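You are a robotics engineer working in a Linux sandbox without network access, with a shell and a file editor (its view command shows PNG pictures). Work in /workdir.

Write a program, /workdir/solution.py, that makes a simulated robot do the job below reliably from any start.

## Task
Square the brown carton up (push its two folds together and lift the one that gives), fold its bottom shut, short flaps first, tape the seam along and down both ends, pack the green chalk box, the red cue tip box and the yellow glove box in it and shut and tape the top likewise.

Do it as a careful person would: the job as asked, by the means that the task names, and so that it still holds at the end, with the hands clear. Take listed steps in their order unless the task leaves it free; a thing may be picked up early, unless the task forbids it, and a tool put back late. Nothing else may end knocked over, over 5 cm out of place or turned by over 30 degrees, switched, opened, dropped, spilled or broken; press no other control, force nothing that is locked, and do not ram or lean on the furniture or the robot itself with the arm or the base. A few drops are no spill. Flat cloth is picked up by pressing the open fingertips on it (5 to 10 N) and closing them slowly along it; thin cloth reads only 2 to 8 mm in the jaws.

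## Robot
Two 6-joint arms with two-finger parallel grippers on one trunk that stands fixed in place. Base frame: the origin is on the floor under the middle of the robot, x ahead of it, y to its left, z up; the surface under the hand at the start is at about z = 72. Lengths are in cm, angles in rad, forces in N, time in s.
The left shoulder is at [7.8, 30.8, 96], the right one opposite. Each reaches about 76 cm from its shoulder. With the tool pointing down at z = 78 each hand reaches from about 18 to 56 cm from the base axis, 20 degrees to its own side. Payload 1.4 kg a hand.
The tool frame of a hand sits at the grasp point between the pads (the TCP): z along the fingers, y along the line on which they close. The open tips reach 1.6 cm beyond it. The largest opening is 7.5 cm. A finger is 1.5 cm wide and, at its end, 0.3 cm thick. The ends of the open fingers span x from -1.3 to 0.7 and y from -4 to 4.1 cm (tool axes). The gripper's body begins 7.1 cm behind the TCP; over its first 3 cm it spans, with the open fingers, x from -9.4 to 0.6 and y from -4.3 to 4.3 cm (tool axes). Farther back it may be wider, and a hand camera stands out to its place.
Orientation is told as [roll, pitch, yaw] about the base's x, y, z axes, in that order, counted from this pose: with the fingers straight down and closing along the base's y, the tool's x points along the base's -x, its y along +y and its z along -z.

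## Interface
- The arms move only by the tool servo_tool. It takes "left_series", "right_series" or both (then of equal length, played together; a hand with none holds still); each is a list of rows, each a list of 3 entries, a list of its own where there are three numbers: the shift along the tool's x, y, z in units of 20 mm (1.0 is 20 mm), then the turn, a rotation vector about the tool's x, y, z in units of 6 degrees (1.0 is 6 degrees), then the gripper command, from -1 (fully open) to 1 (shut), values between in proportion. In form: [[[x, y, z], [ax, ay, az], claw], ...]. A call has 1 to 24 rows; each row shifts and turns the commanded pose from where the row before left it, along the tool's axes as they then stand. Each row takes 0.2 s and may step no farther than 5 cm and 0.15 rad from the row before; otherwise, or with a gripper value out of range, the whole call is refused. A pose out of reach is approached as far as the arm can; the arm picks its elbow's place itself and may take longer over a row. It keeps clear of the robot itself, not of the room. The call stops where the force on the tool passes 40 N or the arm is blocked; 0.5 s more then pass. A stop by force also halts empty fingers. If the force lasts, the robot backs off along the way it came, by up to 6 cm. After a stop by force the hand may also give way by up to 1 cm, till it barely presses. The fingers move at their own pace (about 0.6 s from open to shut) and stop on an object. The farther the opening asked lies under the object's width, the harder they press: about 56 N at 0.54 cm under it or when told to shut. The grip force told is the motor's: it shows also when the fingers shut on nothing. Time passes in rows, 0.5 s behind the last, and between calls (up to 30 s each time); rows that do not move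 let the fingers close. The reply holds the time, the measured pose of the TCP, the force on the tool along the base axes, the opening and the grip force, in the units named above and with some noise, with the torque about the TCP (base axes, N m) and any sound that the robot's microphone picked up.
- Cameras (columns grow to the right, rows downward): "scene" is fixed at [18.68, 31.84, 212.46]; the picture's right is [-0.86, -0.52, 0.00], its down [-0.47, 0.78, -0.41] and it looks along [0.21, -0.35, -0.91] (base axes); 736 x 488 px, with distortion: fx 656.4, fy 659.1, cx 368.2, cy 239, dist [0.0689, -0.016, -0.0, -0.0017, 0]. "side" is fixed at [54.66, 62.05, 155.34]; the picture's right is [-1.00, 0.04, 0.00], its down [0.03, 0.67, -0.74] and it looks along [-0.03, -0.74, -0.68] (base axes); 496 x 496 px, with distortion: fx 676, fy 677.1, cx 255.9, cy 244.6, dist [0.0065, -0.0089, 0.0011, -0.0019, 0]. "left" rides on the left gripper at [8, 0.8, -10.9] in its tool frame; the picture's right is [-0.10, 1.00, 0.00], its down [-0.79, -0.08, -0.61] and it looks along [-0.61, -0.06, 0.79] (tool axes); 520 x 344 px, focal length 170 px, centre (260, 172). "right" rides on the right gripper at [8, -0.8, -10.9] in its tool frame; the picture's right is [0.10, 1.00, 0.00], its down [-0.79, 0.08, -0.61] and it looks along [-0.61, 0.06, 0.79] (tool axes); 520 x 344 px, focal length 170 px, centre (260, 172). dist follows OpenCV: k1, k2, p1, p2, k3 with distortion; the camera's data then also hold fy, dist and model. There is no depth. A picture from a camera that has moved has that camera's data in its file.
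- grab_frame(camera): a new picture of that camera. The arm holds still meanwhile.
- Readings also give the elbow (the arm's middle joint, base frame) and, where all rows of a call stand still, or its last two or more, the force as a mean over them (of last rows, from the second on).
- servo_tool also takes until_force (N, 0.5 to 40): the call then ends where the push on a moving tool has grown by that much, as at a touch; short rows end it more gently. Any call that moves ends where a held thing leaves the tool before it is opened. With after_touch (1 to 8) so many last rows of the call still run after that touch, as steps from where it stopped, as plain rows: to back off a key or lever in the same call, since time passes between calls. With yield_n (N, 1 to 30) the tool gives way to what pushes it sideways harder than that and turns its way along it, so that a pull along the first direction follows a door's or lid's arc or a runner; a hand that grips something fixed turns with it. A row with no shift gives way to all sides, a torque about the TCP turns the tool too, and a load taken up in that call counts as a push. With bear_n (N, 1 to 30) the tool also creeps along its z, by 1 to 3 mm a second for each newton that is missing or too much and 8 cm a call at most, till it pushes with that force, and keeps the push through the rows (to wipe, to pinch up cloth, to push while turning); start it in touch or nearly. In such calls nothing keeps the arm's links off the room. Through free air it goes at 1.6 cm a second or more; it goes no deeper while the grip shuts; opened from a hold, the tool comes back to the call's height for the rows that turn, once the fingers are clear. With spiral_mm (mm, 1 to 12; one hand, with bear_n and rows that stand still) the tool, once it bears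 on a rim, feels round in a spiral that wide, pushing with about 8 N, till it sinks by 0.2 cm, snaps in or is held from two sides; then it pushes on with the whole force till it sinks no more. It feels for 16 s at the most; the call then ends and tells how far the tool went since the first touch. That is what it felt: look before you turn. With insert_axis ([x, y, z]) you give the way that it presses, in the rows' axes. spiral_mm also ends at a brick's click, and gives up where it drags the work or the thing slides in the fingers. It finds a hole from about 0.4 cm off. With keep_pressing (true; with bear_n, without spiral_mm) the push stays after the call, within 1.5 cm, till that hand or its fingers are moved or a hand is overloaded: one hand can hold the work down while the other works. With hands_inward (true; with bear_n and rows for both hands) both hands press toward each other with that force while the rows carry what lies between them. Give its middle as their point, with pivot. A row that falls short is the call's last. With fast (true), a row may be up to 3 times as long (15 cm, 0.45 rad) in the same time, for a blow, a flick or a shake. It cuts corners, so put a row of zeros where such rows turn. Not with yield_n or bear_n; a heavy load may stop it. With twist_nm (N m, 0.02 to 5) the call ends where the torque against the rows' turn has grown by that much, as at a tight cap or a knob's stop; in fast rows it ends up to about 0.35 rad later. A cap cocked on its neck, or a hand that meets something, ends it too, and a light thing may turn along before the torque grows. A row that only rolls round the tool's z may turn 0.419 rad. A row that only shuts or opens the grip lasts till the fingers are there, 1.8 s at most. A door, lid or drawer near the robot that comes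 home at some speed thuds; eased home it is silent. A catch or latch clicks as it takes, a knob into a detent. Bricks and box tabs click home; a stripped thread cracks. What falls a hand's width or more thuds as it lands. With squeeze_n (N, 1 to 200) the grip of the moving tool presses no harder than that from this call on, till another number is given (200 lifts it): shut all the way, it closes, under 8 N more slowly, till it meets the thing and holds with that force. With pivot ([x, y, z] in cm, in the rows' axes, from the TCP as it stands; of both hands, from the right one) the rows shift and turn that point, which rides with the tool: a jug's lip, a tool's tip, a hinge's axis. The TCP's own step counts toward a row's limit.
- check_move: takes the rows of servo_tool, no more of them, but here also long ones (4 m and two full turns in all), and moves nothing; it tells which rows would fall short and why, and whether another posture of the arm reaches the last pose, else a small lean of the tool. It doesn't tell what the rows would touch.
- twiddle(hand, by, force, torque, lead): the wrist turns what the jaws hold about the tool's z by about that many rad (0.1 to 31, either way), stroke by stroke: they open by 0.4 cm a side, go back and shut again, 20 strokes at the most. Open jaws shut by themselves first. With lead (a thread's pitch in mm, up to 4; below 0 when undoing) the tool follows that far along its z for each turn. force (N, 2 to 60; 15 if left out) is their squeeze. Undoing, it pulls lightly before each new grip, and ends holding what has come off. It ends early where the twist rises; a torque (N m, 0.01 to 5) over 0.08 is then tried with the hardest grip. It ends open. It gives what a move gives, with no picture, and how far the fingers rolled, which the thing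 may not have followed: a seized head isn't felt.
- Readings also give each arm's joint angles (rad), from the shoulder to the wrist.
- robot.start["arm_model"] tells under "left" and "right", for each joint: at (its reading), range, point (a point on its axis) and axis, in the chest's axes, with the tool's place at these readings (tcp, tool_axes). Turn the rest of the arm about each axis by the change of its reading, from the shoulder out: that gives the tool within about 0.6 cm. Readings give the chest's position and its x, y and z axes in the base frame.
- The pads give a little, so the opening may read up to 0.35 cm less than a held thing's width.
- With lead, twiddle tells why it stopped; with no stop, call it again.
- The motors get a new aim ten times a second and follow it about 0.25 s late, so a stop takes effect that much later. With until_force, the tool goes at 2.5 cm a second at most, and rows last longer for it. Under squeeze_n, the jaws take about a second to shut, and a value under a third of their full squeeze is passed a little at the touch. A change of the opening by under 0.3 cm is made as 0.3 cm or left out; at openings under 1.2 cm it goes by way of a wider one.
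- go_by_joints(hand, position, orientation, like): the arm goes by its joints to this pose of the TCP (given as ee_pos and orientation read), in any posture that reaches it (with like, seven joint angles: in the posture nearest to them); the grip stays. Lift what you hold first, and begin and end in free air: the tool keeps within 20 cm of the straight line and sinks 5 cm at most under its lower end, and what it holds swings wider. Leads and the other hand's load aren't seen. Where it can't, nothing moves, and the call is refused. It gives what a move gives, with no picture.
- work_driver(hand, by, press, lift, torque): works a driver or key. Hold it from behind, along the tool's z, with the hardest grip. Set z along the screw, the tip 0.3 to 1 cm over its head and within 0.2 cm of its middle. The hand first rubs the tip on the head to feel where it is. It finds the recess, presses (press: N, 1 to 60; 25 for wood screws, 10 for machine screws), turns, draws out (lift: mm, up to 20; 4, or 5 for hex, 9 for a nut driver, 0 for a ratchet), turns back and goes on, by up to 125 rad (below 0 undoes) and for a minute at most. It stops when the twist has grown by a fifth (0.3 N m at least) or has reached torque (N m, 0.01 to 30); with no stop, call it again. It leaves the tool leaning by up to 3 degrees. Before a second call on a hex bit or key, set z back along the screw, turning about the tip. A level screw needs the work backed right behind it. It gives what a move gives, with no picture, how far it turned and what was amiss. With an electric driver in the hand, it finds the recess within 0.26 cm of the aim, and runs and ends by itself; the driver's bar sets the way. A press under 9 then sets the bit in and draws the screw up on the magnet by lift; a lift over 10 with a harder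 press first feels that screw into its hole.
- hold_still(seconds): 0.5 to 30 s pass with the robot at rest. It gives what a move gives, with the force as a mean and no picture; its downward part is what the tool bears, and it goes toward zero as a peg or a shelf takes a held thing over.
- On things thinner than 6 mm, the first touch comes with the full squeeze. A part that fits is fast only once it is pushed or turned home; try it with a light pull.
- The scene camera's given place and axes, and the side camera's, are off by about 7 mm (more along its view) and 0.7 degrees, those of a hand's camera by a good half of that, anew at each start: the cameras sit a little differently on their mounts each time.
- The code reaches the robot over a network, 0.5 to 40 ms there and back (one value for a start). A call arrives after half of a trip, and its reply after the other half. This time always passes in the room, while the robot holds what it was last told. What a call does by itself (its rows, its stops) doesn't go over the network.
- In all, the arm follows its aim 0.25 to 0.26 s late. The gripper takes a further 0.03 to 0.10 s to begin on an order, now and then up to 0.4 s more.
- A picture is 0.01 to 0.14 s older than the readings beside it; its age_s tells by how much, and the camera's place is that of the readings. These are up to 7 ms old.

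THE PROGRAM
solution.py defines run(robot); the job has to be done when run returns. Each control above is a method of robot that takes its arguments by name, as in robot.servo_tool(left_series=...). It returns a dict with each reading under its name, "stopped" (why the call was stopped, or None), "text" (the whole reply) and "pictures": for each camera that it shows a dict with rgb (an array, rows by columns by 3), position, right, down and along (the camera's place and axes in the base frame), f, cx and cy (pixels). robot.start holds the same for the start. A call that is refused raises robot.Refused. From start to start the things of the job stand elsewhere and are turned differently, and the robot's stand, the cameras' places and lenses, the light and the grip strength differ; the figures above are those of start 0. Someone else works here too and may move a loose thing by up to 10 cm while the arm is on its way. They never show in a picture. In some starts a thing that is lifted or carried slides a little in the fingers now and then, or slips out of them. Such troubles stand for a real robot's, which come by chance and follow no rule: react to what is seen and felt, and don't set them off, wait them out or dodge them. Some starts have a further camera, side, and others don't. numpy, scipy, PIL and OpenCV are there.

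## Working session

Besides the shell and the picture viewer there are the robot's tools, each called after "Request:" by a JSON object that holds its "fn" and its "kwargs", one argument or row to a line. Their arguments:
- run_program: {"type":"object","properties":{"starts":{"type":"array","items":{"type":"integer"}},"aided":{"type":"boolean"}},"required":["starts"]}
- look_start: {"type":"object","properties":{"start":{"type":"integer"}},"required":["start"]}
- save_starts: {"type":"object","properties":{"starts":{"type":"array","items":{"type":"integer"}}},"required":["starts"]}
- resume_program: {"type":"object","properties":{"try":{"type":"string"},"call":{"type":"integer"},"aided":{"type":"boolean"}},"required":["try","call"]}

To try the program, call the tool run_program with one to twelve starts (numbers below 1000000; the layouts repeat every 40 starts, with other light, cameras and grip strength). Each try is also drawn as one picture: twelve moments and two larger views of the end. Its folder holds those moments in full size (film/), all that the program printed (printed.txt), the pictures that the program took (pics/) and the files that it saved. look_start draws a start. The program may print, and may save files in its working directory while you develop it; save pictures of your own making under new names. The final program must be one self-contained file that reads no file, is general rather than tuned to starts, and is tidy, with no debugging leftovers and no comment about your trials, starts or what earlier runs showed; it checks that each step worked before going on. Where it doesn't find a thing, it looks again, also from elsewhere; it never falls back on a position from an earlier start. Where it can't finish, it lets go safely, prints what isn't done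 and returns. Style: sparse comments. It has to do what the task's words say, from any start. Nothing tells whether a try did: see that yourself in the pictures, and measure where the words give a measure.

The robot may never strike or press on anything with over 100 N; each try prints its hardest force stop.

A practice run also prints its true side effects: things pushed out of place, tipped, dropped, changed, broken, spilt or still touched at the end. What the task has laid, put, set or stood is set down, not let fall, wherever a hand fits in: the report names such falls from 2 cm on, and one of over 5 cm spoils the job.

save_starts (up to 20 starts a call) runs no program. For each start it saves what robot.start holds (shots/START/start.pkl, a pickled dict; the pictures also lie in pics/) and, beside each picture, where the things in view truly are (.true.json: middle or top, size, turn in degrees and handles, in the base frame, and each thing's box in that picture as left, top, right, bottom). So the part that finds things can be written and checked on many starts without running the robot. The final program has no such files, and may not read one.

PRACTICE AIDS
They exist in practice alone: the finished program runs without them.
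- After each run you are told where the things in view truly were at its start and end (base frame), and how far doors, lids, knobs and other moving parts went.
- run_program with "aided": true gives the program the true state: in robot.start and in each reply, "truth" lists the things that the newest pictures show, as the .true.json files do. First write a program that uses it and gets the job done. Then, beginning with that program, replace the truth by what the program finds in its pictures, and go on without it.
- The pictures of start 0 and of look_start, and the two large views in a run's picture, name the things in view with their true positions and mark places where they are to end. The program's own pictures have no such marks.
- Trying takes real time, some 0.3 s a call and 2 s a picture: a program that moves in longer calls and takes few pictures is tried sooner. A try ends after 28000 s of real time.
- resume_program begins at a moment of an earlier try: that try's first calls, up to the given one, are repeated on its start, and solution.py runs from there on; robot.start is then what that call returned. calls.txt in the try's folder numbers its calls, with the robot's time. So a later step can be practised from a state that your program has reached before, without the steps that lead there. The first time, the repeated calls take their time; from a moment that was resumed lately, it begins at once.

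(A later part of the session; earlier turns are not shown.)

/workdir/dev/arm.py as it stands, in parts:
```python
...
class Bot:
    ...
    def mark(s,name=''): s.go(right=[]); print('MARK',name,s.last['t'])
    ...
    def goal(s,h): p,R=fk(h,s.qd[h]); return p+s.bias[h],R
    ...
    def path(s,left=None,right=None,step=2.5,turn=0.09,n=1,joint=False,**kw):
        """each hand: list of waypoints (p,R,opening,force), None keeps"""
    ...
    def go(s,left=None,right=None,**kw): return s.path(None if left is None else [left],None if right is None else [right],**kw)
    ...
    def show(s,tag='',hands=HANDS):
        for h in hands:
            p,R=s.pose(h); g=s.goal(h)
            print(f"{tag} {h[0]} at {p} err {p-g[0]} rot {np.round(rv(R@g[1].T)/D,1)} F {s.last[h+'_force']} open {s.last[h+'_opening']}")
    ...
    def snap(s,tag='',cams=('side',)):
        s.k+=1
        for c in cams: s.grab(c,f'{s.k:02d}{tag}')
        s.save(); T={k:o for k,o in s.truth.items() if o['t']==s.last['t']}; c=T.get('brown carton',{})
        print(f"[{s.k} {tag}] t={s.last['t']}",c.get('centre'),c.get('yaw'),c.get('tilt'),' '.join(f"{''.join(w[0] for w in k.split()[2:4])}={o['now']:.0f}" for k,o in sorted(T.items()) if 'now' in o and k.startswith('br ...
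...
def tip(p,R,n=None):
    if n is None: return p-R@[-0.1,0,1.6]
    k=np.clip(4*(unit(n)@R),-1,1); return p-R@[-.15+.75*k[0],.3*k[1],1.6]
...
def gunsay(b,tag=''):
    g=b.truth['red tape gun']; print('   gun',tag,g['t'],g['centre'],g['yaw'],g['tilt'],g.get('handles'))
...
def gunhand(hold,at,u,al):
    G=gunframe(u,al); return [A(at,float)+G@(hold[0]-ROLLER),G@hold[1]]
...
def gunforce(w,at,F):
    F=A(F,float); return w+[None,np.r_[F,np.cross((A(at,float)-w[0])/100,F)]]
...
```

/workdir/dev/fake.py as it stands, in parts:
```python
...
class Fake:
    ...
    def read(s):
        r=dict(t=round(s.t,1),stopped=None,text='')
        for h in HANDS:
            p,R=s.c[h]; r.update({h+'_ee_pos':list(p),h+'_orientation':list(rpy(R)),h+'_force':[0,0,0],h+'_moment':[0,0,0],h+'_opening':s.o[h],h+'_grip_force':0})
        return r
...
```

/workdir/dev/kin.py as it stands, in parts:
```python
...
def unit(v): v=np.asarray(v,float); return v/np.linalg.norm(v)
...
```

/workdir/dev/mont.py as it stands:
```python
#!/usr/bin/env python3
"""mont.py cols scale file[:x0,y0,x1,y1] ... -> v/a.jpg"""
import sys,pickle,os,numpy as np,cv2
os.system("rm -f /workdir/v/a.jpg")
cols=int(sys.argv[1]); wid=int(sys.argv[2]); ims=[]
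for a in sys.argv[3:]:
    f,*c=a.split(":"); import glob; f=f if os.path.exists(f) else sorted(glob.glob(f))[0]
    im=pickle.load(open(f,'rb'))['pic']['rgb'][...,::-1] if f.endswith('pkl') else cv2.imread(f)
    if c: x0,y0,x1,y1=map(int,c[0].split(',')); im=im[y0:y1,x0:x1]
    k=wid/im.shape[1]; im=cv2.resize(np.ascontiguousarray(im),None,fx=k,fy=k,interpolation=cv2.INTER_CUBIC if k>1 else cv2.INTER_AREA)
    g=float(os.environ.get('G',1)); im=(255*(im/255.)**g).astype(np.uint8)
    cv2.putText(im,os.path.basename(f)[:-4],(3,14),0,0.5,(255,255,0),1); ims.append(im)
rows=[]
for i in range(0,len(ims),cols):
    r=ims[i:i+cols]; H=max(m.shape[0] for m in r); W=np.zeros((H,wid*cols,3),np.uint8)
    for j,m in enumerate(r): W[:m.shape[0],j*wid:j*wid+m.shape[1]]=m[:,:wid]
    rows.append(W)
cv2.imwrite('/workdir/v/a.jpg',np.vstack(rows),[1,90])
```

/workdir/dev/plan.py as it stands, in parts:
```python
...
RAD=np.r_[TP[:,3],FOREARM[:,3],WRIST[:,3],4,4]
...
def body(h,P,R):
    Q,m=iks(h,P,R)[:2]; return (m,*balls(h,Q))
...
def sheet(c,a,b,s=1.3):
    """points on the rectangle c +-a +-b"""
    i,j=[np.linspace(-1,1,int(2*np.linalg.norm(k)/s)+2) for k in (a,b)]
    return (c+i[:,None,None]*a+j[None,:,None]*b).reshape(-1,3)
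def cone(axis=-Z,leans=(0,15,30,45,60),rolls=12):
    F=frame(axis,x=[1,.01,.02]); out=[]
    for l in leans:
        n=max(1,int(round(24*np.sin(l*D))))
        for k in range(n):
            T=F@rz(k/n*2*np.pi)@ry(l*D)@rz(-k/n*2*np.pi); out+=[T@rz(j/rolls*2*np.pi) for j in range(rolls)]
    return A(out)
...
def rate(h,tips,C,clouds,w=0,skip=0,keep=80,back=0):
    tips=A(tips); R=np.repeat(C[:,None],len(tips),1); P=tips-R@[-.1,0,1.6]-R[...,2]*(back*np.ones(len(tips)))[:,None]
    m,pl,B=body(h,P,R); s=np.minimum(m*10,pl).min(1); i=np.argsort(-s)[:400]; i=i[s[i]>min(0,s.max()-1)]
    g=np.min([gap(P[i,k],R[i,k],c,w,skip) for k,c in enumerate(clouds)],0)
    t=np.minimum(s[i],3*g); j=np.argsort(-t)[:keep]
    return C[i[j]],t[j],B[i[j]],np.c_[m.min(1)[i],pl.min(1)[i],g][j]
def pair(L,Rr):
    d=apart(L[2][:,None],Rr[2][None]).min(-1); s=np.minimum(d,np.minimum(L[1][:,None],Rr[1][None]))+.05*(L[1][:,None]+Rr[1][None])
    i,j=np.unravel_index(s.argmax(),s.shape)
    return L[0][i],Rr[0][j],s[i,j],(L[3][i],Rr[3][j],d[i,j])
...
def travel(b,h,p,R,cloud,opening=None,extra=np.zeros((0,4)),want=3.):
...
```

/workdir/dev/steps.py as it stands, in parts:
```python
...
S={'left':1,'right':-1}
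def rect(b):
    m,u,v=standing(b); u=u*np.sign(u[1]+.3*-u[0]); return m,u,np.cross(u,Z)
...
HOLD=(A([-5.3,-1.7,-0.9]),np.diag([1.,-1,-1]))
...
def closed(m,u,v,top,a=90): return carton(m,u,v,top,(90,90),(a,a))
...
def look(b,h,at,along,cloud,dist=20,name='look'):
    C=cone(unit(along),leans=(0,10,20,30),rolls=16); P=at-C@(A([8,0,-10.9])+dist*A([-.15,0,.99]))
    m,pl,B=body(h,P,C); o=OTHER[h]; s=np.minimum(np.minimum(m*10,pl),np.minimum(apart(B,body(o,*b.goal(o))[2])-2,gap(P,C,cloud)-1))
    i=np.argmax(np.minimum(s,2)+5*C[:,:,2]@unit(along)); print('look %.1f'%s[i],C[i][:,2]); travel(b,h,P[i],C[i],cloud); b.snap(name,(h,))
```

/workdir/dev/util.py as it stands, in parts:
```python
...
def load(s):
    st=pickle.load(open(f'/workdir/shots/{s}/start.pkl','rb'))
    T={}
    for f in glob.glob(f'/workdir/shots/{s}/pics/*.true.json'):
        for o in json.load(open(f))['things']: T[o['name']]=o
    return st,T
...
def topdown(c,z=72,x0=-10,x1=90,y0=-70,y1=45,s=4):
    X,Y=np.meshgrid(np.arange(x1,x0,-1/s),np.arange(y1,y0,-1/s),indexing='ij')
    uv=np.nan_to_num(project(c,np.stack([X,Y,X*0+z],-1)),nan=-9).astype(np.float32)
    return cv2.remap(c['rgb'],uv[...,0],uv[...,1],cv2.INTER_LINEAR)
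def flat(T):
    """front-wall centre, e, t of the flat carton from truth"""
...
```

View /workdir/start0/pics/000_scene.png

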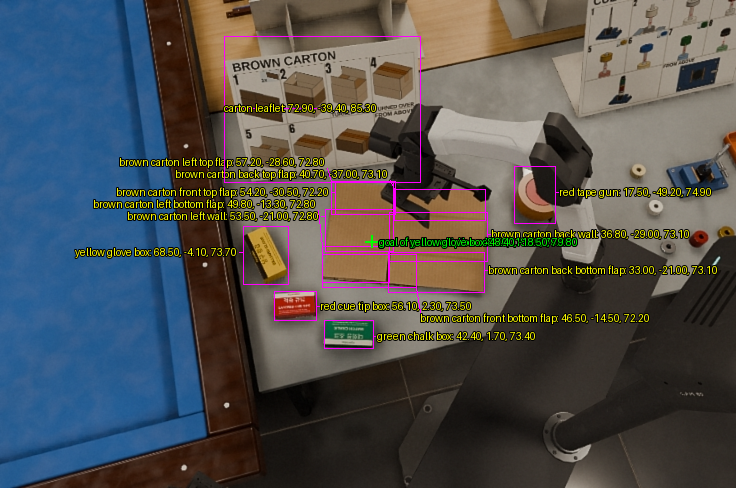

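```bash
cd /workdir; cat runs/055_start2/solution.py; grep -i gun runs/052_start2/printed.txt; cat runs/045_start2/solution.py runs/044_start2/solution.py
```

```text
import sys,os,time
sys.path.insert(0,'/workdir/dev')
from steps import *
def run(robot):
    b=Bot(robot); out=[]
    def sample(tag,seed,n):
        rng=np.random.default_rng(seed); ql=b.qc['left'].copy(); BL=body('left',*fk('left',ql))[2]; k=0
        while k<n:
            p=BL[rng.integers(0,13)]+rng.normal(size=3)*12
            R=rm(np.r_[rng.normal(0,0.7,2),0])@rz(rng.uniform(-3.1,3.1))@DOWN
            m,pl,B=body('right',p,R)
            if m<.05 or pl<2 or p[2]<80 or not -3<apart(B,BL)<7: continue
            p0,R0=fk('right',b.qc['right']); k+=1
            r=robot.check_move(right_series=[[(R0.T@(p-p0)/2).tolist(),(rv(R0.T@R)/(6*D)).tolist(),1 if tag=='gun' else float(1-2*b.claw['right']/7.5)]])
            out.append((tag,ql,ik('right',p,R)[0],r['text']))
    b.go(right=[b.goal('right')[0]+[0,-12,8]]); sample('gun',0,400)
    p=A([28,-42,75.2]); G=rz(-87*D); b.goq(right=[p+G@HOLD[0]+20*Z,G@HOLD[1]]); b.go(right=[p+G@HOLD[0]],step=1.2); b.load['right']=(0,0*Z); b.go(right=[None,None,5],n=4); b.go(right=[p+G@HOLD[0]+22*Z]); b.go(right=[None,None,0],n=4)
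    sample('free',0,400)
    b.go(left=[b.goal('left')[0]+8*Z,None,0,0*Z])
    for i,(p,R) in enumerate([([43,0,95],frame([.1,-.6,-.8],y=[0,.8,-.55])),([36,5,95],rz(-.5)@ry(-.2)@DOWN),([40,0,100],frame([.2,-.9,-.3],y=[1,0,0]))]):
        b.goq(left=[A(p,float),R]); sample('free',i+1,400)
    pickle.dump(out,open('chk.pkl','wb'))
   gun  247.9 [26.1, -40.4, 74.9] -87.0 0 [[23.8, -31.2, 74.9]]
   gun t 259.4 centre in tool [ 5.14 -1.62 -0.61] handle [-4.14  0.09 -0.73] tilt 1 yaw -88.0 grip 59.4 open 2.16 M [0.43, 0.07, 0.09]
   gun t 279.2 centre in tool [ 5.78 -1.64 -0.53] handle [-3.57 -0.15 -0.53] tilt 90 yaw -31.0 grip 59.2 open 2.16 M [0.05, 0.18, -0.06]
import sys,os,time
sys.path.insert(0,'/workdir/dev')
from steps import *
def run(robot):
    b=Bot(robot)
    c=A([49.7,-1.1,72.]); e=rz(-135*D)@[1,0,0]; t=np.cross(Z,e)
    M=c+7.7*Z; R=frame(t-Z,x=t+Z); P=c+10.8*e-9.6*t+7*Z
    def hand(m,a,yaw=0,up=0): Q=rz(yaw*D)@rm(-e*a*D); return [m*[1,1,0]+Z*(72+12.55*np.sin(a*D)+7.7*np.cos(a*D)+up)+Q@(P-M),Q@R]
    M1=A([37,-9,0]); mix=lambda k: M+(M1-M)*k
    b.path(right=[hand(mix(a/120),a,-max(a-40,0)*1.1,max(a-78,0)/8) for a in range(10,91,10)],step=1.2,turn=.06)
    t1=rz(-80*D)@t; b.path(right=[hand(M1+4*t1,90,-80,1.5)],step=1.5); b.go(right=hand(M1+4*t1,90,-80,0),step=.5)
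    b.go(right=hand(M1-2*t1,90,-80,0),step=.5)
    b.go(right=[None,None,3],n=4,squeeze_n=200); p,R=b.goal('right'); b.path(right=[[p-7*R[:,2]],[p-7*R[:,2]+4*Z]]); b.snap()
    m,u,v=rect(b); travel(b,'right',A([36,-32,103]),rz(.5)@DOWN,carton(m,u,v,17.7),0); b.mark('stood')
    fold(b,'right',m,-u,10.9,17.3,135,lambda a:carton(m,u,v,17.7,(0,a)),True,5); b.mark('one')
    assert b.truth['brown carton left bottom flap']['now']>60
    m,u,v=rect(b); fold(b,'left',m,u,10.9,17.3,135,lambda a:carton(m,u,v,17.7,(a,80)),False,5); b.mark('two')
import sys,os,time
sys.path.insert(0,'/workdir/dev')
from steps import *
def run(robot):
    b=Bot(robot)
    c=A([49.7,-1.1,72.]); e=rz(-135*D)@[1,0,0]; t=np.cross(Z,e)
    B=c+11*e+.4*Z; R=frame(-Z-0.15*e,x=-t)
    def wall(a,F):
        d=e*np.cos(a*D)+Z*np.sin(a*D); n=e*np.sin(a*D)-Z*np.cos(a*D)
        return [tip(B+13*d+.5*n,R),R,None,-F*n]
    b.path(right=[wall(x,3) for x in range(80,136,5)],step=1.5); robot.hold_still(seconds=6)
    b.path(right=[wall(x,0) for x in range(130,74,-5)],step=1.5); b.snap('rest')
    p=b.goal('left')[0]
    b.path(left=[[p+1*Z,None,None,0*Z],[p-5*t+4*Z],[A([34,26,98]),DOWN]],right=[[b.goal('right')[0]+6*Z+2*e]])
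    M=c+7.7*Z; R=frame(t-Z,x=t+Z); P=c+10.8*e-9.6*t+7*Z
    travel(b,'right',P-8*R[:,2],R,tube(M,e,t,Z),5); b.go(right=[P]); b.snap(); still(b,c)
    b.go(right=[None,None,0],n=7,squeeze_n=25); b.snap(); b.mark('pinched')
    def hand(m,a,yaw=0,up=0): Q=rz(yaw*D)@rm(-e*a*D); return [m*[1,1,0]+Z*(72+12.55*np.sin(a*D)+7.7*np.cos(a*D)+up)+Q@(P-M),Q@R]
    M1=A([41,-7,0]); mix=lambda k: M+(M1-M)*k
    b.path(right=[hand(mix(a/120),a,-max(a-40,0)*1.1,max(a-78,0)/8) for a in range(10,91,10)],step=1.2,turn=.06); b.snap()
    t1=rz(-80*D)@t; b.path(right=[hand(M1+2*t1,90,-80,1.5)],step=1.5); b.go(right=hand(M1+2*t1,90,-80,0),step=.5); b.snap('down')
    for k in (0,-2,-4): b.go(right=hand(M1+k*t1,90,-80,0),step=.5); b.snap('drag')
    b.go(right=[None,None,3],n=4,squeeze_n=200); p,R=b.goal('right'); b.path(right=[[p-7*R[:,2]],[p-7*R[:,2]+4*Z]]); b.snap(); b.mark('stood'); assert b.truth['brown carton']['tilt']>88
    if not shorts(b,*rect(b),17.7): return
    b.mark('shorts')
    longs(b,*rect(b),17.7); b.mark('longs')
```

```bash
cd /workdir; cat > solution.py <<'E'
import sys,os,time
sys.path.insert(0,'/workdir/dev')
from steps import *
def run(robot):
    b=Bot(robot); b.snap()
    m,u,v=rect(b); top=18.1; T=m+top*Z; cl=closed(m,u,v,17.7)
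    def gun(s,z,al,F=(0,0),step=.6,**kw):
        at=T+s*u+z*Z; b.go(right=gunforce(gunhand(HOLD,at,u,al),at,F[0]*u+F[1]*Z),step=step,**kw)
    gun(15,-3,90); gun(15,4,75,step=1.5); gun(8,9,70,step=2)
    p,R0=b.goal('left'); b.go(left=[p+3*Z+v,None,None,0*Z]); b.go(left=[p+8*Z+8*v])
    p=A([28,-42,75.2]); G=rz(-87*D); travel(b,'right',p+G@HOLD[0]+16*Z,G@HOLD[1],cl,extra=GUNT)
    b.go(right=[p+G@HOLD[0]+2*Z],step=2); b.go(right=[p+G@HOLD[0]-.3*Z],step=.5); b.load['right']=(0,0*Z); b.go(right=[]);  b.go(right=[None,None,5],n=4); b.go(right=[p+G@HOLD[0]+20*Z]); b.go(right=[None,None,0],n=4)
    look(b,'left',T+11.4*u-3*Z,-u-Z,cl,18); b.snap('gun',('scene',)); gunsay(b); b.mark('free')
    m,u,v=rect(b); P=m+8.7*Z-2*v; best={}
    wall=np.vstack([sheet(P+g*11.4*u+k*Z,14*v,14*Z,1.5) for g in(1,-1) for k in (3,)])
    for h,g in S.items():
        best[h]=rate(h,[P+g*u*k+z*Z for k,z in ((15,0),(12.4,0),(12.4,8))],cone(-g*u,leans=(30,40,50,60),rolls=16),[wall]*3)
    RL,RR,sc,info=pair(best['left'],best['right']); R=dict(left=RL,right=RR); print(sc,info,RL[:,2],RR[:,2])
    def at(h,out,up=0,F=0): g=S[h]; return [tip(P+g*u*(11.4+out)+up*Z,R[h],-g*u),R[h],0,-g*u*F]
    for h in S: travel(b,h,*at(h,3.5)[:2],cl,0)
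    b.go(**{h:at(h,.5) for h in S},step=1); b.go(**{h:at(h,0,0,7) for h in S},step=.5); b.snap('sq'); b.show()
    def say(t):
        b.snap(t); print({k[13:]:o['centre'] for k,o in b.truth.items() if o['t']==b.last['t'] and k.startswith('brown') and 'flap' not in k})
    b.mark('squeezed')
    for up in (2,4,6,8): b.go(**{h:at(h,0,up,7) for h in S},step=.5); say(up)
    b.show(); b.go(**{h:at(h,0,8,4) for h in S},n=6); say('4N'); b.mark()
E
python3 -O dev/fake.py 332.4 2>&1 | grep -v '^{' | tail -30
```

```text
UNREACHABLE left [43.92  6.33 99.5 ] [ 0.31  0.88  0.68  1.54  0.79 -0.19] -0.005114742470448519
travel right room 4.1 (ends 5.6 6.4)
look 2.8 [ 0.64 -0.31 -0.71]
travel left room 3.1 (ends 10.0 3.8)
   gun  332.4 [34.5, -3.4, 100.5] 145.0 92 [[34.9, -3.9, 110.0]]
MARK free 362.2
1.4885013580322266 (array([0.14, 1.87, 0.44]), array([ 0.21, 27.22,  0.68]), np.float64(24.317953281546682)) [ 0.33 -0.79 -0.52] [-0.13  0.88 -0.46]
travel left room 1.2 (ends 3.8 0.9)
travel right room 3.2 (ends 9.2 3.4)
MARK squeezed 377.0
MARK  384.6
dry run ok
```

```bash
cd /workdir; sed -i 's/b.go(left=\[p+8\*Z+8\*v\])/b.go(left=[p+4*Z+8*v])/' solution.py; python3 -O dev/fake.py 332.4 2>&1 | grep -v '^{' | head -3
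```

```text
travel right room 4.1 (ends 5.6 6.4)
look 2.8 [ 0.64 -0.31 -0.71]
travel left room 3.0 (ends 7.1 3.8)
```

Request:
{"fn": "resume_program", "kwargs": {
  "try": "058_start2",
  "call": 211,
  "aided": true
}}

```text
start 2: the program crashed; ended at 384 s after 26 calls; force stops 0; side effects: parcel right is still touched; parcel back is still touched; parcel left is still touched; picture: runs/059_start2/film.png
truly, at the start (base frame, cm): brown carton middle [49.1, -1.1, 72.2], turned -135.0 degrees; green chalk box middle [50.1, 25.5, 73.4], turned 30.0 degrees; brown carton inside top [46.0, 2.1, 79.8], turned -135.0 degrees; red cue tip box middle [65.9, 17.1, 73.5], turned -142.0 degrees; yellow glove box middle [70.9, 5.9, 73.7], turned -83.0 degrees; brown carton back bottom flap middle [32.3, -5.4, 73.1], turned to 0.0 degrees (shut 90.0, open 0.0); brown carton left bottom flap middle [45.6, 7.4, 72.8], turned to 0.0 degrees (shut 90.0, open 0.0); brown carton right bottom flap middle [30.1, -8.1, 72.4], turned to -0.0 degrees (shut 90.0, open 0.0); brown carton front bottom flap middle [42.9, 5.2, 72.2], turned to 0.0 degrees (shut 90.0, open 0.0); brown carton back wall middle [38.5, -11.7, 73.1], turned to 178.0 degrees (shut 90.0, open 0.0); red tape gun middle [19.7, -24.6, 74.9], turned -45.0 degrees; brown carton left wall middle [51.6, 1.4, 72.8], turned to 2.0 degrees (shut 90.0, open 0.0); brown carton back top flap middle [44.8, -17.9, 73.1], turned to 0.0 degrees (shut 90.0, open 0.0); brown carton front top flap middle [55.4, -7.3, 72.2], turned to 0.0 degrees (shut 90.0, open 0.0); brown carton left top flap middle [57.6, -4.6, 72.8], turned to 0.0 degrees (shut 90.0, open 0.0)
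truly, at the end (base frame, cm): brown carton middle [44.0, 3.3, 85.3], turned 161.0 degrees; green chalk box middle [50.1, 25.5, 73.4], turned 30.0 degrees; brown carton inside top [41.6, -4.1, 89.7], turned 161.0 degrees; red cue tip box middle [65.9, 17.1, 73.5], turned -142.0 degrees; yellow glove box middle [70.9, 5.9, 73.7], turned -83.0 degrees; brown carton right wall middle [30.6, -0.2, 85.6], turned to 87.6 degrees (shut 90.0, open 0.0); brown carton right top flap middle [30.4, 0.0, 77.2], turned to -0.0 degrees (shut 90.0, open 0.0); brown carton left wall middle [51.7, -7.6, 84.9], turned to 87.6 degrees (shut 90.0, open 0.0); brown carton right bottom flap middle [34.3, -1.7, 89.9], turned to 93.8 degrees (shut 90.0, open 0.0); brown carton left top flap middle [51.5, -7.4, 76.4], turned to 0.0 degrees (shut 90.0, open 0.0); brown carton back wall middle [38.4, -11.0, 85.2], turned to 92.4 degrees (shut 90.0, open 0.0); brown carton left bottom flap middle [48.3, -6.3, 89.7], turned to 90.4 degrees (shut 90.0, open 0.0); brown carton back top flap middle [38.1, -10.9, 76.3], turned to -0.1 degrees (shut 90.0, open 0.0); brown carton back bottom flap middle [39.8, -7.5, 90.3], turned to 90.3 degrees (shut 90.0, open 0.0); brown carton front bottom flap middle [42.9, -0.4, 90.3], turned to 90.3 degrees (shut 90.0, open 0.0); brown carton front top flap middle [43.7, 3.3, 76.4], turned to 1.4 degrees (shut 90.0, open 0.0)
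truly, parts that move: brown carton back bottom flap turns from 90 (shut) to 0 (open) degrees: 0 at the start, -1.5 to 90.4 on the way, 90.3 at the end; brown carton left bottom flap turns from 90 (shut) to 0 (open) degrees: 0 at the start, -0.4 to 150.7 on the way, 90.4 at the end; brown carton right bottom flap turns from 90 (shut) to 0 (open) degrees: -0 at the start, -1.9 to 155 on the way, 93.8 at the end; brown carton front bottom flap turns from 90 (shut) to 0 (open) degrees: 0 at the start, -6 to 90.5 on the way, 90.3 at the end; brown carton back wall turns from 90 (shut) to 0 (open) degrees: 178 at the start, 45 to 178 on the way, 92.4 at the end; brown carton left wall turns from 90 (shut) to 0 (open) degrees: 2 at the start, 2 to 135 on the way, 87.6 at the end; brown carton back top flap turns from 90 (shut) to 0 (open) degrees: 0 at the start, -1.5 to 1 on the way, -0.1 at the end; brown carton front top flap turns from 90 (shut) to 0 (open) degrees: 0 at the start, 0 to 4.6 on the way, 1.4 at the end
state /workdir/state/332.4_41.15_34.94_-2.93.pkl 0.010000000000000231
[58 ] t=332.4 [42.8, -0.4, 84.6] 154.0 90 bb=90 bt=0 bw=92 fb=90 ft=1 lb=90 lt=0 lw=88 rb=94 rt=-0 rw=88
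travel right room 4.1 (ends 5.6 6.4)
look 2.8 [ 0.64 -0.31 -0.71]
travel left room 3.0 (ends 7.1 3.8)
[59 look] t=364.0 [42.9, -0.2, 84.6] 154.0 90 bb=90 bt=0 bw=92 fb=90 ft=2 lb=90 lt=0 lw=88 rb=94 rt=-0 rw=88
[60 gun] t=364.0 [42.9, -0.2, 84.6] 154.0 90 bb=90 bt=0 bw=92 fb=90 ft=2 lb=90 lt=0 lw=88 rb=94 rt=-0 rw=88
   gun  364.0 [28.2, -41.9, 74.9] -87.0 0 [[26.0, -32.6, 74.9]]
MARK free 364.8
1.4885013580322266 (array([0.15, 2.02, 0.44]), array([ 0.21, 27.37,  0.68]), np.float64(24.317953281546682)) [ 0.33 -0.79 -0.52] [-0.13  0.88 -0.46]
travel left room 1.4 (ends 3.8 1.1)
travel right room 3.2 (ends 9.2 3.4)
STOP stopped in row 5 (right hand): the arm was blocked; the commanded pose is now the measured one
STOP stopped in row 8 (right hand): the arm was blocked; the commanded pose is now the measured one
[61 sq] t=381.8 [44.1, 3.1, 84.6] 161.0 90 bb=90 bt=-0 bw=92 fb=90 ft=2 lb=90 lt=0 lw=88 rb=94 rt=-0 rw=88
 l at [28.35 -2.11 81.96] err [1.56 0.84 0.24] rot [ 0.1 -1.2  4.7] F [-9.4, 7.1, -2.2] open 0.0
 r at [ 49.09 -16.2   82.06] err [-0.02 -0.89  0.99] rot [-0.1 -1.2  0.1] F [4.0, -6.4, 3.4] open 0.0
MARK squeezed 382.6
[62 2] t=383.9 [44.0, 3.3, 85.3] 161.0 90 bb=90 bt=-0 bw=92 fb=90 ft=1 lb=90 lt=0 lw=88 rb=94 rt=-0 rw=88
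Traceback (most recent call last):
  File "solution.py", line 25, in run
    for up in (2,4,6,8): b.go(**{h:at(h,0,up,7) for h in S},step=.5); say(up)
                                                                      ~~~^^^^
  File "solution.py", line 23, in say
    b.snap(t); print({k[13:]:o['centre'] for k,o in b.truth.items() if o['t']==b.last['t'] and k.startswith('brown') and 'flap' not in k})
                             ~^^^^^^^^^^
KeyError: 'centre'
```

```bash
cd /workdir; ls runs/059_start2 runs/059_start2/film; G=0.8 python3 dev/mont.py 3 480 'runs/059_start2/59look_left.pkl' 'runs/059_start2/61sq_side.pkl' 'runs/059_start2/film/11*'; python3 -c "
import pickle;d=pickle.load(open('runs/059_start2/622_side.pkl','rb'));
for k,o in d['truth'].items():
  if 'centre' not in o or k in('brown carton','brown carton inside','carton leaflet'): print(k,o)"
```

```text
runs/059_start2:
58_side.pkl
59look_left.pkl
60gun_scene.pkl
61sq_side.pkl
622_side.pkl
calls.txt
film
film.png
pics
printed.txt
solution.py

runs/059_start2/film:
00_0s.png
01_25s.png
02_45s.png
03_80s.png
04_101s.png
05_124s.png
06_154s.png
07_181s.png
08_229s.png
09_285s.png
10_337s.png
11_384s.png
brown carton {'name': 'brown carton', 'centre': [44.0, 3.3, 85.3], 'size': [22.0, 10.1, 0.4], 'yaw': 161.0, 'tilt': 90, 'foot_top_z': [79.9, 90.7], 't': 383.9}
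brown carton inside {'name': 'brown carton inside', 'top': [41.6, -4.1, 89.7], 'size': [20.8, 13.8], 'yaw': 161.0, 't': 383.9}
carton leaflet {'name': 'carton leaflet', 'centre': [67.8, -30.3, 85.3], 'size': [42.0, 19.3, 26.5], 'yaw': -135.0, 'tilt': 0, 'foot_top_z': [72.0, 98.5], 't': 342.3}
```

View /workdir/v/a.jpg

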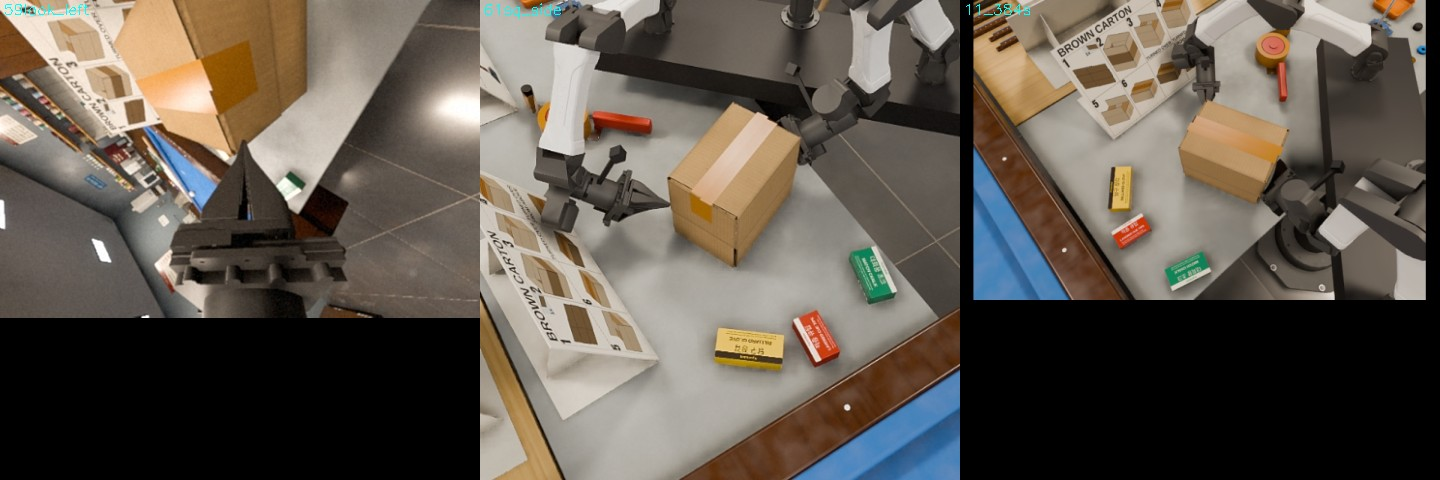

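```bash
cd /workdir; tail -12 runs/059_start2/calls.txt; python3 - <<'E'
import sys,glob,pickle,os
sys.path.insert(0,'dev')
from plan import *
for f in sorted(glob.glob('state/37*.pkl')+glob.glob('state/38*.pkl')):
    S=pickle.load(open(f,'rb')); p,R,sh,el,wr,W=fk('right',S['qd']['right'],True)
    t=A([.707,-.707,0]); c=A([67.8,-30.3,72]); B=body('right',p,R)[2]
    # leaflet as a tent
    d=(B-c)@t; z=B[:,2]-72; n=unit([-26.5,9.65]); dist=(d+9.65)*n[0]+z*n[1]-RAD
    print(f[6:20],p,S['qd']['right'],dist.min().round(1),dist.argmin())
E
G=0.8 python3 dev/mont.py 2 700 'runs/059_start2/61sq_side.pkl:0,40,300,300' 'runs/059_start2/film/11*:200,0,560,300'
```

```text
226 364.0 s grab_frame
227 364.0 s grab_frame
228 364.8 s servo_tool
229 367.8 s servo_tool
230 373.3 s servo_tool
231 374.8 s servo_tool
232 376.8 s servo_tool
233 381.8 s servo_tool
234 381.8 s grab_frame
235 382.6 s servo_tool
236 383.9 s servo_tool
237 383.9 s grab_frame
373.3_24.35_41 [ 41.25 -31.41  88.31] [-0.29  0.88  1.18  1.49  0.99 -0.14] -4.3 16
373.3_32.73_38 [ 38.   -35.    99.98] [-0.14  0.38  1.29  1.47  1.57 -0.14] 11.1 16
374.8_24.38_43 [ 43.99 -28.22  87.95] [-0.24  0.95  1.11  1.46  0.91  0.13] -4.8 16
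376.8_25.21_45 [ 45.67 -24.11  86.45] [-0.18  1.07  1.04  1.46  0.82  0.43] -5.1 16
377.9_32.65_26 [ 25.98 -14.67  88.46] [ 0.06 -0.2   2.79 -0.07  0.66  0.36] 23.3 16
38.5_38.83_42. [ 42.08  -3.56 104.8 ] [ 0.91  0.08  2.41 -0.93  2.13 -1.22] 31.4 7
38.9_39.94_40. [ 39.43 -10.93  86.94] [0.39 0.43 1.75 0.82 1.51 1.18] 21.2 5
380.8_39.52_26 [ 25.98 -14.67  88.46] [ 0.06 -0.2   2.79 -0.07  0.66  0.36] 23.3 16
381.8_28.43_49 [ 49.11 -15.3   81.05] [-0.04  1.2   1.19  1.1   0.51  1.27] -3.7 16
382.2_38.57_27 [ 28.21 -11.35  88.46] [ 0.21 -0.09  2.73 -0.26  0.76  0.54] 25.2 16
382.6_28.48_49 [ 49.11 -15.3   81.05] [-0.04  1.2   1.19  1.1   0.51  1.27] -3.7 16
383.4_37.94_28 [ 28.21 -11.35  88.46] [ 0.21 -0.09  2.73 -0.26  0.76  0.54] 25.2 16
383.9_28.24_48 [ 49.11 -15.3   83.05] [-0.04  1.15  1.21  1.13  0.51  1.27] -3.0 16
384.7_37.39_28 [ 28.21 -11.35  88.46] [ 0.21 -0.09  2.73 -0.26  0.76  0.54] 25.2 16
385.7_37.03_28 [ 28.21 -11.35  88.46] [ 0.21 -0.09  2.73 -0.26  0.76  0.54] 25.2 16
386.6_36.69_28 [ 28.21 -11.35  88.46] [ 0.21 -0.09  2.73 -0.26  0.76  0.54] 25.2 16
387.8_36.57_28 [ 28.21 -11.35  88.46] [ 0.21 -0.09  2.73 -0.26  0.76  0.54] 25.2 16
389.0_36.26_27 [ 28.21 -11.35  88.46] [ 0.21 -0.09  2.73 -0.26  0.76  0.54] 25.2 16
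```

View /workdir/v/a.jpg

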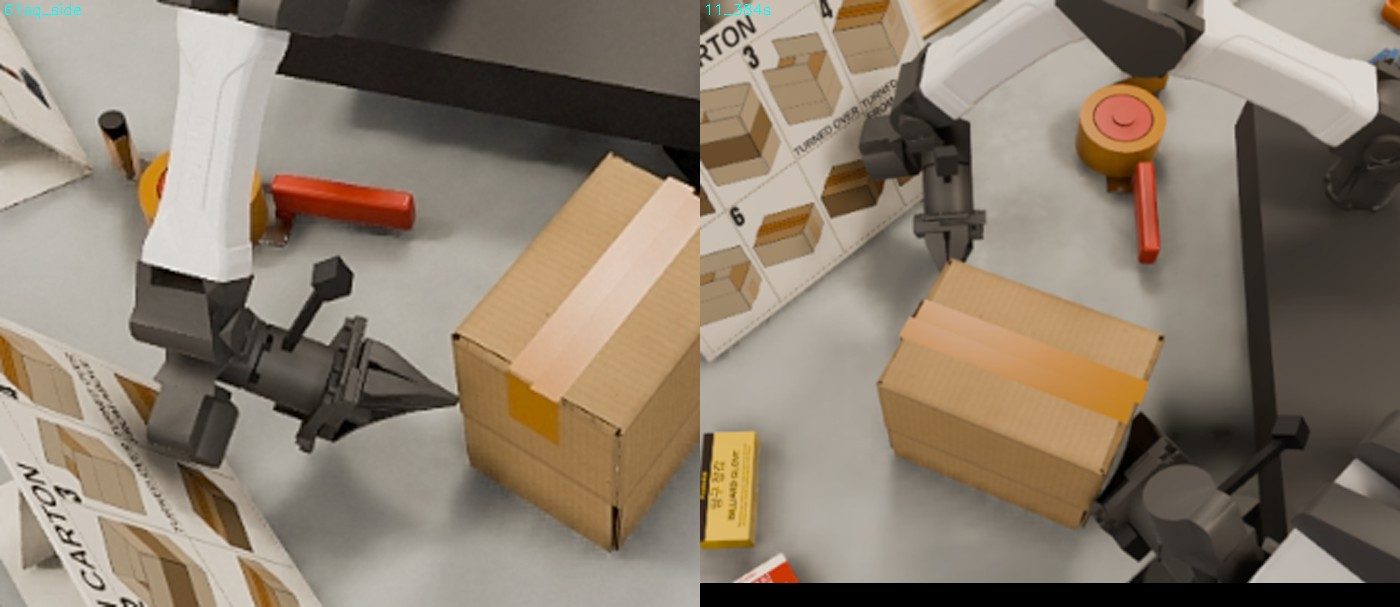

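```bash
cd /workdir
python3 - <<'E'
import sys; sys.path.insert(0,'dev')
from util import *
np.set_printoptions(precision=1,suppress=True,linewidth=200)
t=np.array([.7071,-.7071,0]); e=np.array([.7071,.7071,0])
ims=[]
for s in range(40):
    st,T=load(s); c,ee,tt=flat(T); mid=c+7.5*ee
    L=T.get('carton leaflet'); g=T.get('red tape gun')
    f=lambda o:'%3.0f,%3.0f'%tuple(o['centre'][:2]) if o else '   -   '
    print('%2d'%s,'mid %3.0f,%3.0f y%4.0f'%(mid[0],mid[1],np.degrees(np.arctan2(ee[1],ee[0]))),'T %2.0f E %2.0f'%(mid@t,mid@e),'L T%3.0f E%3.0f y%4.0f'%(np.array(L['centre'])@t,np.array(L['centre'])@e,L['yaw']) if L else 'L -','gun',f(g),g and g['yaw'],'|',*[f(T.get(k)) for k in('green chalk box','red cue tip box','yellow glove box')],np.array(st['chest position']) if s%13==0 else '')
    im=topdown(st['pictures']['scene'],x0=0,x1=90,y0=-70,y1=45,s=1.7)[...,::-1].copy(); cv2.putText(im,str(s),(2,12),0,.45,(0,255,255),1); ims.append(im)
cv2.imwrite('v/a.jpg',np.vstack([np.hstack(ims[i:i+8]) for i in range(0,40,8)]),[1,90])
E
```

```text
 0 mid  44,-26 y-154 T 49 E 13 L T 79 E 24 y-140 gun  18,-49 -21.0 |  42,  2  56,  2  68, -4 [-0. -0. 96.]
 1 mid  42,-25 y-119 T 47 E 12 L T 81 E  5 y-150 gun  22,-46 -46.0 |  57,  7  64, -4  76,-16 
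 2 mid  44, -6 y-135 T 35 E 26 L - gun  20,-25 -45.0 |  50, 26  66, 17  71,  6 
 3 mid  39,-21 y-128 T 42 E 12 L T 69 E 10 y-136 gun  16,-43 -37.0 |  35,  9  51,  2  65, -8 
 4 mid  40,-17 y-171 T 40 E 17 L T 73 E 15 y-140 gun  18,-48 -64.0 |  52,  8  39,  3  68, -6 
 5 mid  32,-17 y-145 T 35 E 11 L T 61 E 20 y-137 gun  18,-42 -48.0 |  32,  7  45, 17  58,  3 
 6 mid  32,-20 y-162 T 36 E  8 L T 74 E 14 y-130 gun  16,-45 -41.0 |  48, 14  56,  7  60, -6 
 7 mid  34,-20 y-128 T 39 E 10 L - gun  23,-48 -53.0 |  49, 10  58, -3  70,-10 
 8 mid  33,-17 y-150 T 35 E 12 L T 69 E  5 y-137 gun  16,-36 -53.0 |  39,  7  54,  7  65, -3 
 9 mid  30,-16 y-118 T 33 E 10 L T 64 E 16 y-142 gun  17,-47 -46.0 |  41,  8  50, 14  60, -1 
10 mid  46,-19 y-128 T 46 E 19 L T 80 E 27 y-136 gun  28,-44 -37.0 |  61,  7  55, 16  68, -3 
11 mid  37,-21 y-135 T 41 E 12 L T 74 E 11 y-135 gun  13,-39 -45.0 |  47, 15  56,  9  67, -4 
12 mid  46,-30 y-129 T 54 E 11 L T 78 E 15 y-126 gun  17,-44 -40.0 |  45,  6  56, -4  67,-13 
13 mid  30, -6 y-145 T 26 E 17 L T 63 E  8 y-136 gun  11,-32 -23.0 |  44, 18  66,  6  56,  5 [-0.  0. 96.]
14 mid  32,-18 y-143 T 35 E 10 L T 61 E  1 y-143 gun   6,-36 -60.0 |  42, 13  60,-14  54,  6 
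15 mid  26,-22 y-162 T 34 E  3 L T 75 E  5 y-133 gun  19,-46 -40.0 |  44,  7  66, -3  52, -6 
16 mid  36,-24 y-166 T 43 E  9 L - gun  15,-44 -40.0 |  60,  6  56, -3  44,  0 
17 mid  31,-16 y-155 T 33 E 11 L T 69 E  6 y-133 gun  19,-38 -36.0 |  45, 15  64,  5  56, -3 
18 mid  39,-13 y-125 T 37 E 18 L - gun  30,-40 -64.0 |  56, 16  60,  4  72,-12 
19 mid  36,-16 y-129 T 37 E 15 L T 64 E 15 y-126 gun  14,-40 -53.0 |  41, 13  55,  8  62, -0 
20 mid  41,-15 y-137 T 40 E 18 L T 67 E 25 y-142 gun  12,-34 -51.0 |  42, 17  57, 14  63,  0 
21 mid  46,-17 y-124 T 45 E 20 L - gun  18,-36 -41.0 |  57, 16  61,  7  73, -0 
22 mid  42,-17 y-130 T 42 E 18 L - gun  20,-34 -23.0 |  43, 10  55,  8  70, -6 
23 mid  39,-12 y-111 T 36 E 19 L T 69 E 25 y-135 gun  24,-40 -64.0 |  53, 19  59,  9  72,  3 
24 mid  44, -7 y-156 T 36 E 26 L T 70 E 20 y-135 gun  19,-28 -70.0 |  53, 25  61, 15  72, -1 
25 mid  34, -4 y-159 T 27 E 21 L T 66 E 25 y-147 gun  21,-37 -40.0 |  50, 25  54, 13  66,  6 
26 mid  31, -9 y-145 T 28 E 16 L T 67 E 19 y-132 gun  18,-39 -57.0 |  48, 20  51, 11  59,  7 [ 0. -0. 96.]
27 mid  36,-19 y-150 T 39 E 12 L T 75 E 23 y-130 gun  15,-35 -41.0 |  35,  4  46, 13  60,  2 
28 mid  25,-12 y-137 T 26 E  9 L T 62 E 14 y-141 gun  14,-44 -22.0 |  44, 15  50, -1  63,  4 
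29 mid  35, -6 y-157 T 29 E 20 L T 64 E 22 y-138 gun  20,-29 -50.0 |  48, 15  61, 16  71,  3 
30 mid  33,-14 y-158 T 33 E 14 L T 62 E 11 y-136 gun   8,-38 -43.0 |  44, 15  55,  5  62, -4 
31 mid  28,-16 y-141 T 31 E  9 L T 70 E 15 y-143 gun  13,-38 -60.0 |  43, 12  53,  2  62, -6 
32 mid  38,-14 y-127 T 36 E 17 L - gun  18,-38 -69.0 |  52, 16  63,  8  70, -7 
33 mid  33,-18 y-143 T 36 E 11 L T 71 E  1 y-147 gun  17,-39 -43.0 |  47, 11  53,  0  72,-15 
34 mid  33,-30 y-153 T 45 E  2 L T 81 E 14 y-136 gun  25,-55 -33.0 |  48, -0  58,-12  68,-18 
35 mid  33,-17 y-135 T 35 E 11 L T 69 E 12 y-135 gun   9,-35 -45.0 |  46, 18  66, -2  53,  4 
36 mid  34,-24 y-144 T 41 E  7 L T 80 E  0 y-142 gun  20,-51 -60.0 |  48,  2  59,-11  71,-17 
37 mid  42,-10 y-119 T 36 E 23 L T 69 E 29 y-129 gun  19,-29 -33.0 |  51, 24  60, 18  69,  3 
38 mid  29, -9 y-123 T 27 E 14 L - gun  19,-32 -36.0 |  47, 15  61, 10  55, -8 
39 mid  42, -2 y-151 T 31 E 28 L T 63 E 21 y-130 gun  17,-28 -61.0 |  54, 26  66, 20  73,  2 [-0.  0. 96.]
```

View /workdir/v/a.jpg

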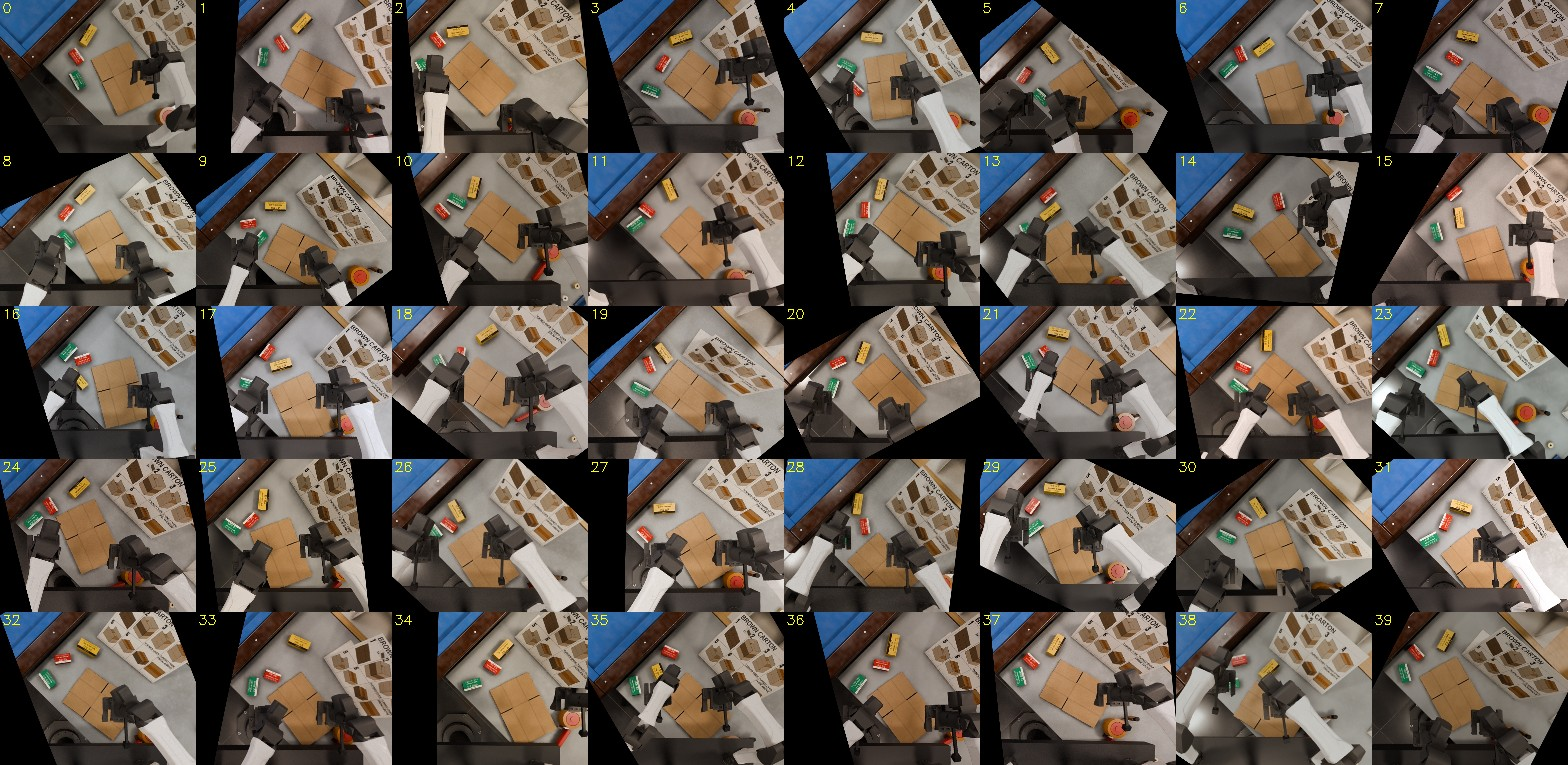

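```bash
cd /workdir; ls -la --time-style=full-iso runs/059_start2 | awk '{print $7,$9}' | head -20; cat > solution.py <<'E'
import sys,os,time
sys.path.insert(0,'/workdir/dev')
from steps import *
def tent(b):
    o=b.truth['carton leaflet']; e=rz(o['yaw']*D)@[1,0,0]; t=np.cross(Z,e); c=A(o['centre'])
    return sheet(c-4.82*t,21*e,13.25*Z+4.82*t,2)
def run(robot):
    b=Bot(robot); b.snap(); cl0=tent(b)
    m,u,v=rect(b); top=18.1; cl=np.vstack([closed(m,u,v,17.7),cl0]); tree=cKDTree(cl0)
    P=m+8.7*Z-2*v; best={}
    wall=np.vstack([sheet(P+g*11.4*u+k*Z,14*v,14*Z,1.5) for g in(1,-1) for k in (3,)])
    for h,g in S.items():
        C=cone(-g*u,leans=(30,40,50,60),rolls=16); Pp=P+g*u*14-C@[-.1,0,1.6]; B=body(h,Pp,C)[2]; C=C[(tree.query(B)[0]-RAD).min(1)>2.5]
        best[h]=rate(h,[P+g*u*k+z*Z for k,z in ((14,0),(12.4,0),(12.4,8))],C,[wall]*3)
    RL,RR,sc,info=pair(best['left'],best['right']); R=dict(left=RL,right=RR); print(sc,info,RL[:,2],RR[:,2])
    def at(h,out,up=0,F=0): g=S[h]; return [tip(P+g*u*(11.4+out)+up*Z,R[h],-g*u),R[h],0,-g*u*F]
    for h in S: assert not travel(b,h,*at(h,2.5)[:2],cl,0)['stopped']
    b.go(**{h:at(h,.5) for h in S},step=1); b.go(**{h:at(h,0,0,7) for h in S},step=.5); b.snap('sq'); b.show()
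    b.mark('squeezed')
    for up in (2,4,6,8): b.go(**{h:at(h,0,up,7) for h in S},step=.5); b.snap(str(up))
    b.show(); b.go(**{h:at(h,0,8,4) for h in S},n=6); b.snap('4N'); b.mark()
E
python3 -O dev/fake.py 364.8 2>&1 | tail -30
```

```text
 
14:37:07.141756902 .
14:29:56.777736328 ..
14:35:48.954544926 58_side.pkl
14:36:20.970291813 59look_left.pkl
14:36:21.531605510 60gun_scene.pkl
14:36:36.861948724 61sq_side.pkl
14:36:41.231494535 622_side.pkl
00:00:00.000000000 calls.txt
14:37:07.133756902 film
00:00:00.000000000 film.png
14:36:41.220753349 pics
14:36:41.232007696 printed.txt
14:29:56.782721850 solution.py
-3.4434521636601563 (array([0.31, 1.5 , 0.74]), array([-0.34, 29.59,  0.63]), np.float64(20.33574329170241)) [ 0.12 -0.9  -0.41] [-0.3   0.54 -0.79]
UNREACHABLE right [ 49.73 -15.04  81.75] [ 0.19  1.37  0.33  1.67  0.95 -1.13] -0.13727925501132754
   !! 369.6 {'left plate': -4.1}
UNREACHABLE right [ 49.28 -14.82  81.75] [ 0.2   1.28  0.51  1.58  0.95 -1.13] -0.04128264074101384
UNREACHABLE right [ 49.28 -14.82  81.75] [ 0.2   1.28  0.51  1.58  0.95 -1.13] -0.04128264074101606
MARK squeezed 375.0
UNREACHABLE right [ 49.28 -14.82  83.75] [ 0.2   1.31  0.38  1.68  0.95 -1.13] -0.14693494163255783
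UNREACHABLE right [ 49.28 -14.82  85.75] [ 0.2   1.34  0.24  1.79  0.95 -1.13] -0.25609597030781583
UNREACHABLE right [ 49.28 -14.82  87.75] [ 0.2   1.3   0.24  1.83  0.95 -1.13] -0.2932414869848128
UNREACHABLE right [ 49.28 -14.82  89.75] [ 0.2   1.27  0.24  1.87  0.95 -1.13] -0.3296424215995113
UNREACHABLE right [ 49.28 -14.82  89.75] [ 0.2   1.27  0.24  1.87  0.95 -1.13] -0.3296424215995113
UNREACHABLE right [ 48.01 -15.07  89.34] [ 0.2   1.27  0.24  1.87  0.95 -1.13] -0.3296424215995115
MARK  383.0
dry run ok
```

```bash
cd /workdir; python3 - <<'E'
s=open('solution.py').read()
s=s.replace("P=m+8.7*Z-2*v; best={}","P=m+8.7*Z-2*u; best={}; u,v=v,u")
s=s.replace("g*11.4*u+k*Z,14*v,14*Z","g*7.8*u+k*Z,16*v,16*Z").replace("P+g*u*14-","P+g*u*10.4-").replace("((14,0),(12.4,0),(12.4,8))","((10.4,0),(8.8,0),(8.8,9))").replace("(11.4+out)","(7.8+out)").replace("(2,4,6,8)","(2,4,6,9)").replace("at(h,0,8,4)","at(h,0,9,4)")
open('solution.py','w').write(s)
E
python3 -O dev/fake.py 364.8 2>&1 | tail -30
```

```text
2.7322402715682985 (array([ 0.36, 21.52,  0.84]), array([0.26, 5.09, 0.83]), np.float64(17.962014682077825)) [ 0.01 -0.97 -0.24] [ 0.61  0.66 -0.43]
MARK squeezed 374.2
MARK  382.2
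dry run ok
```

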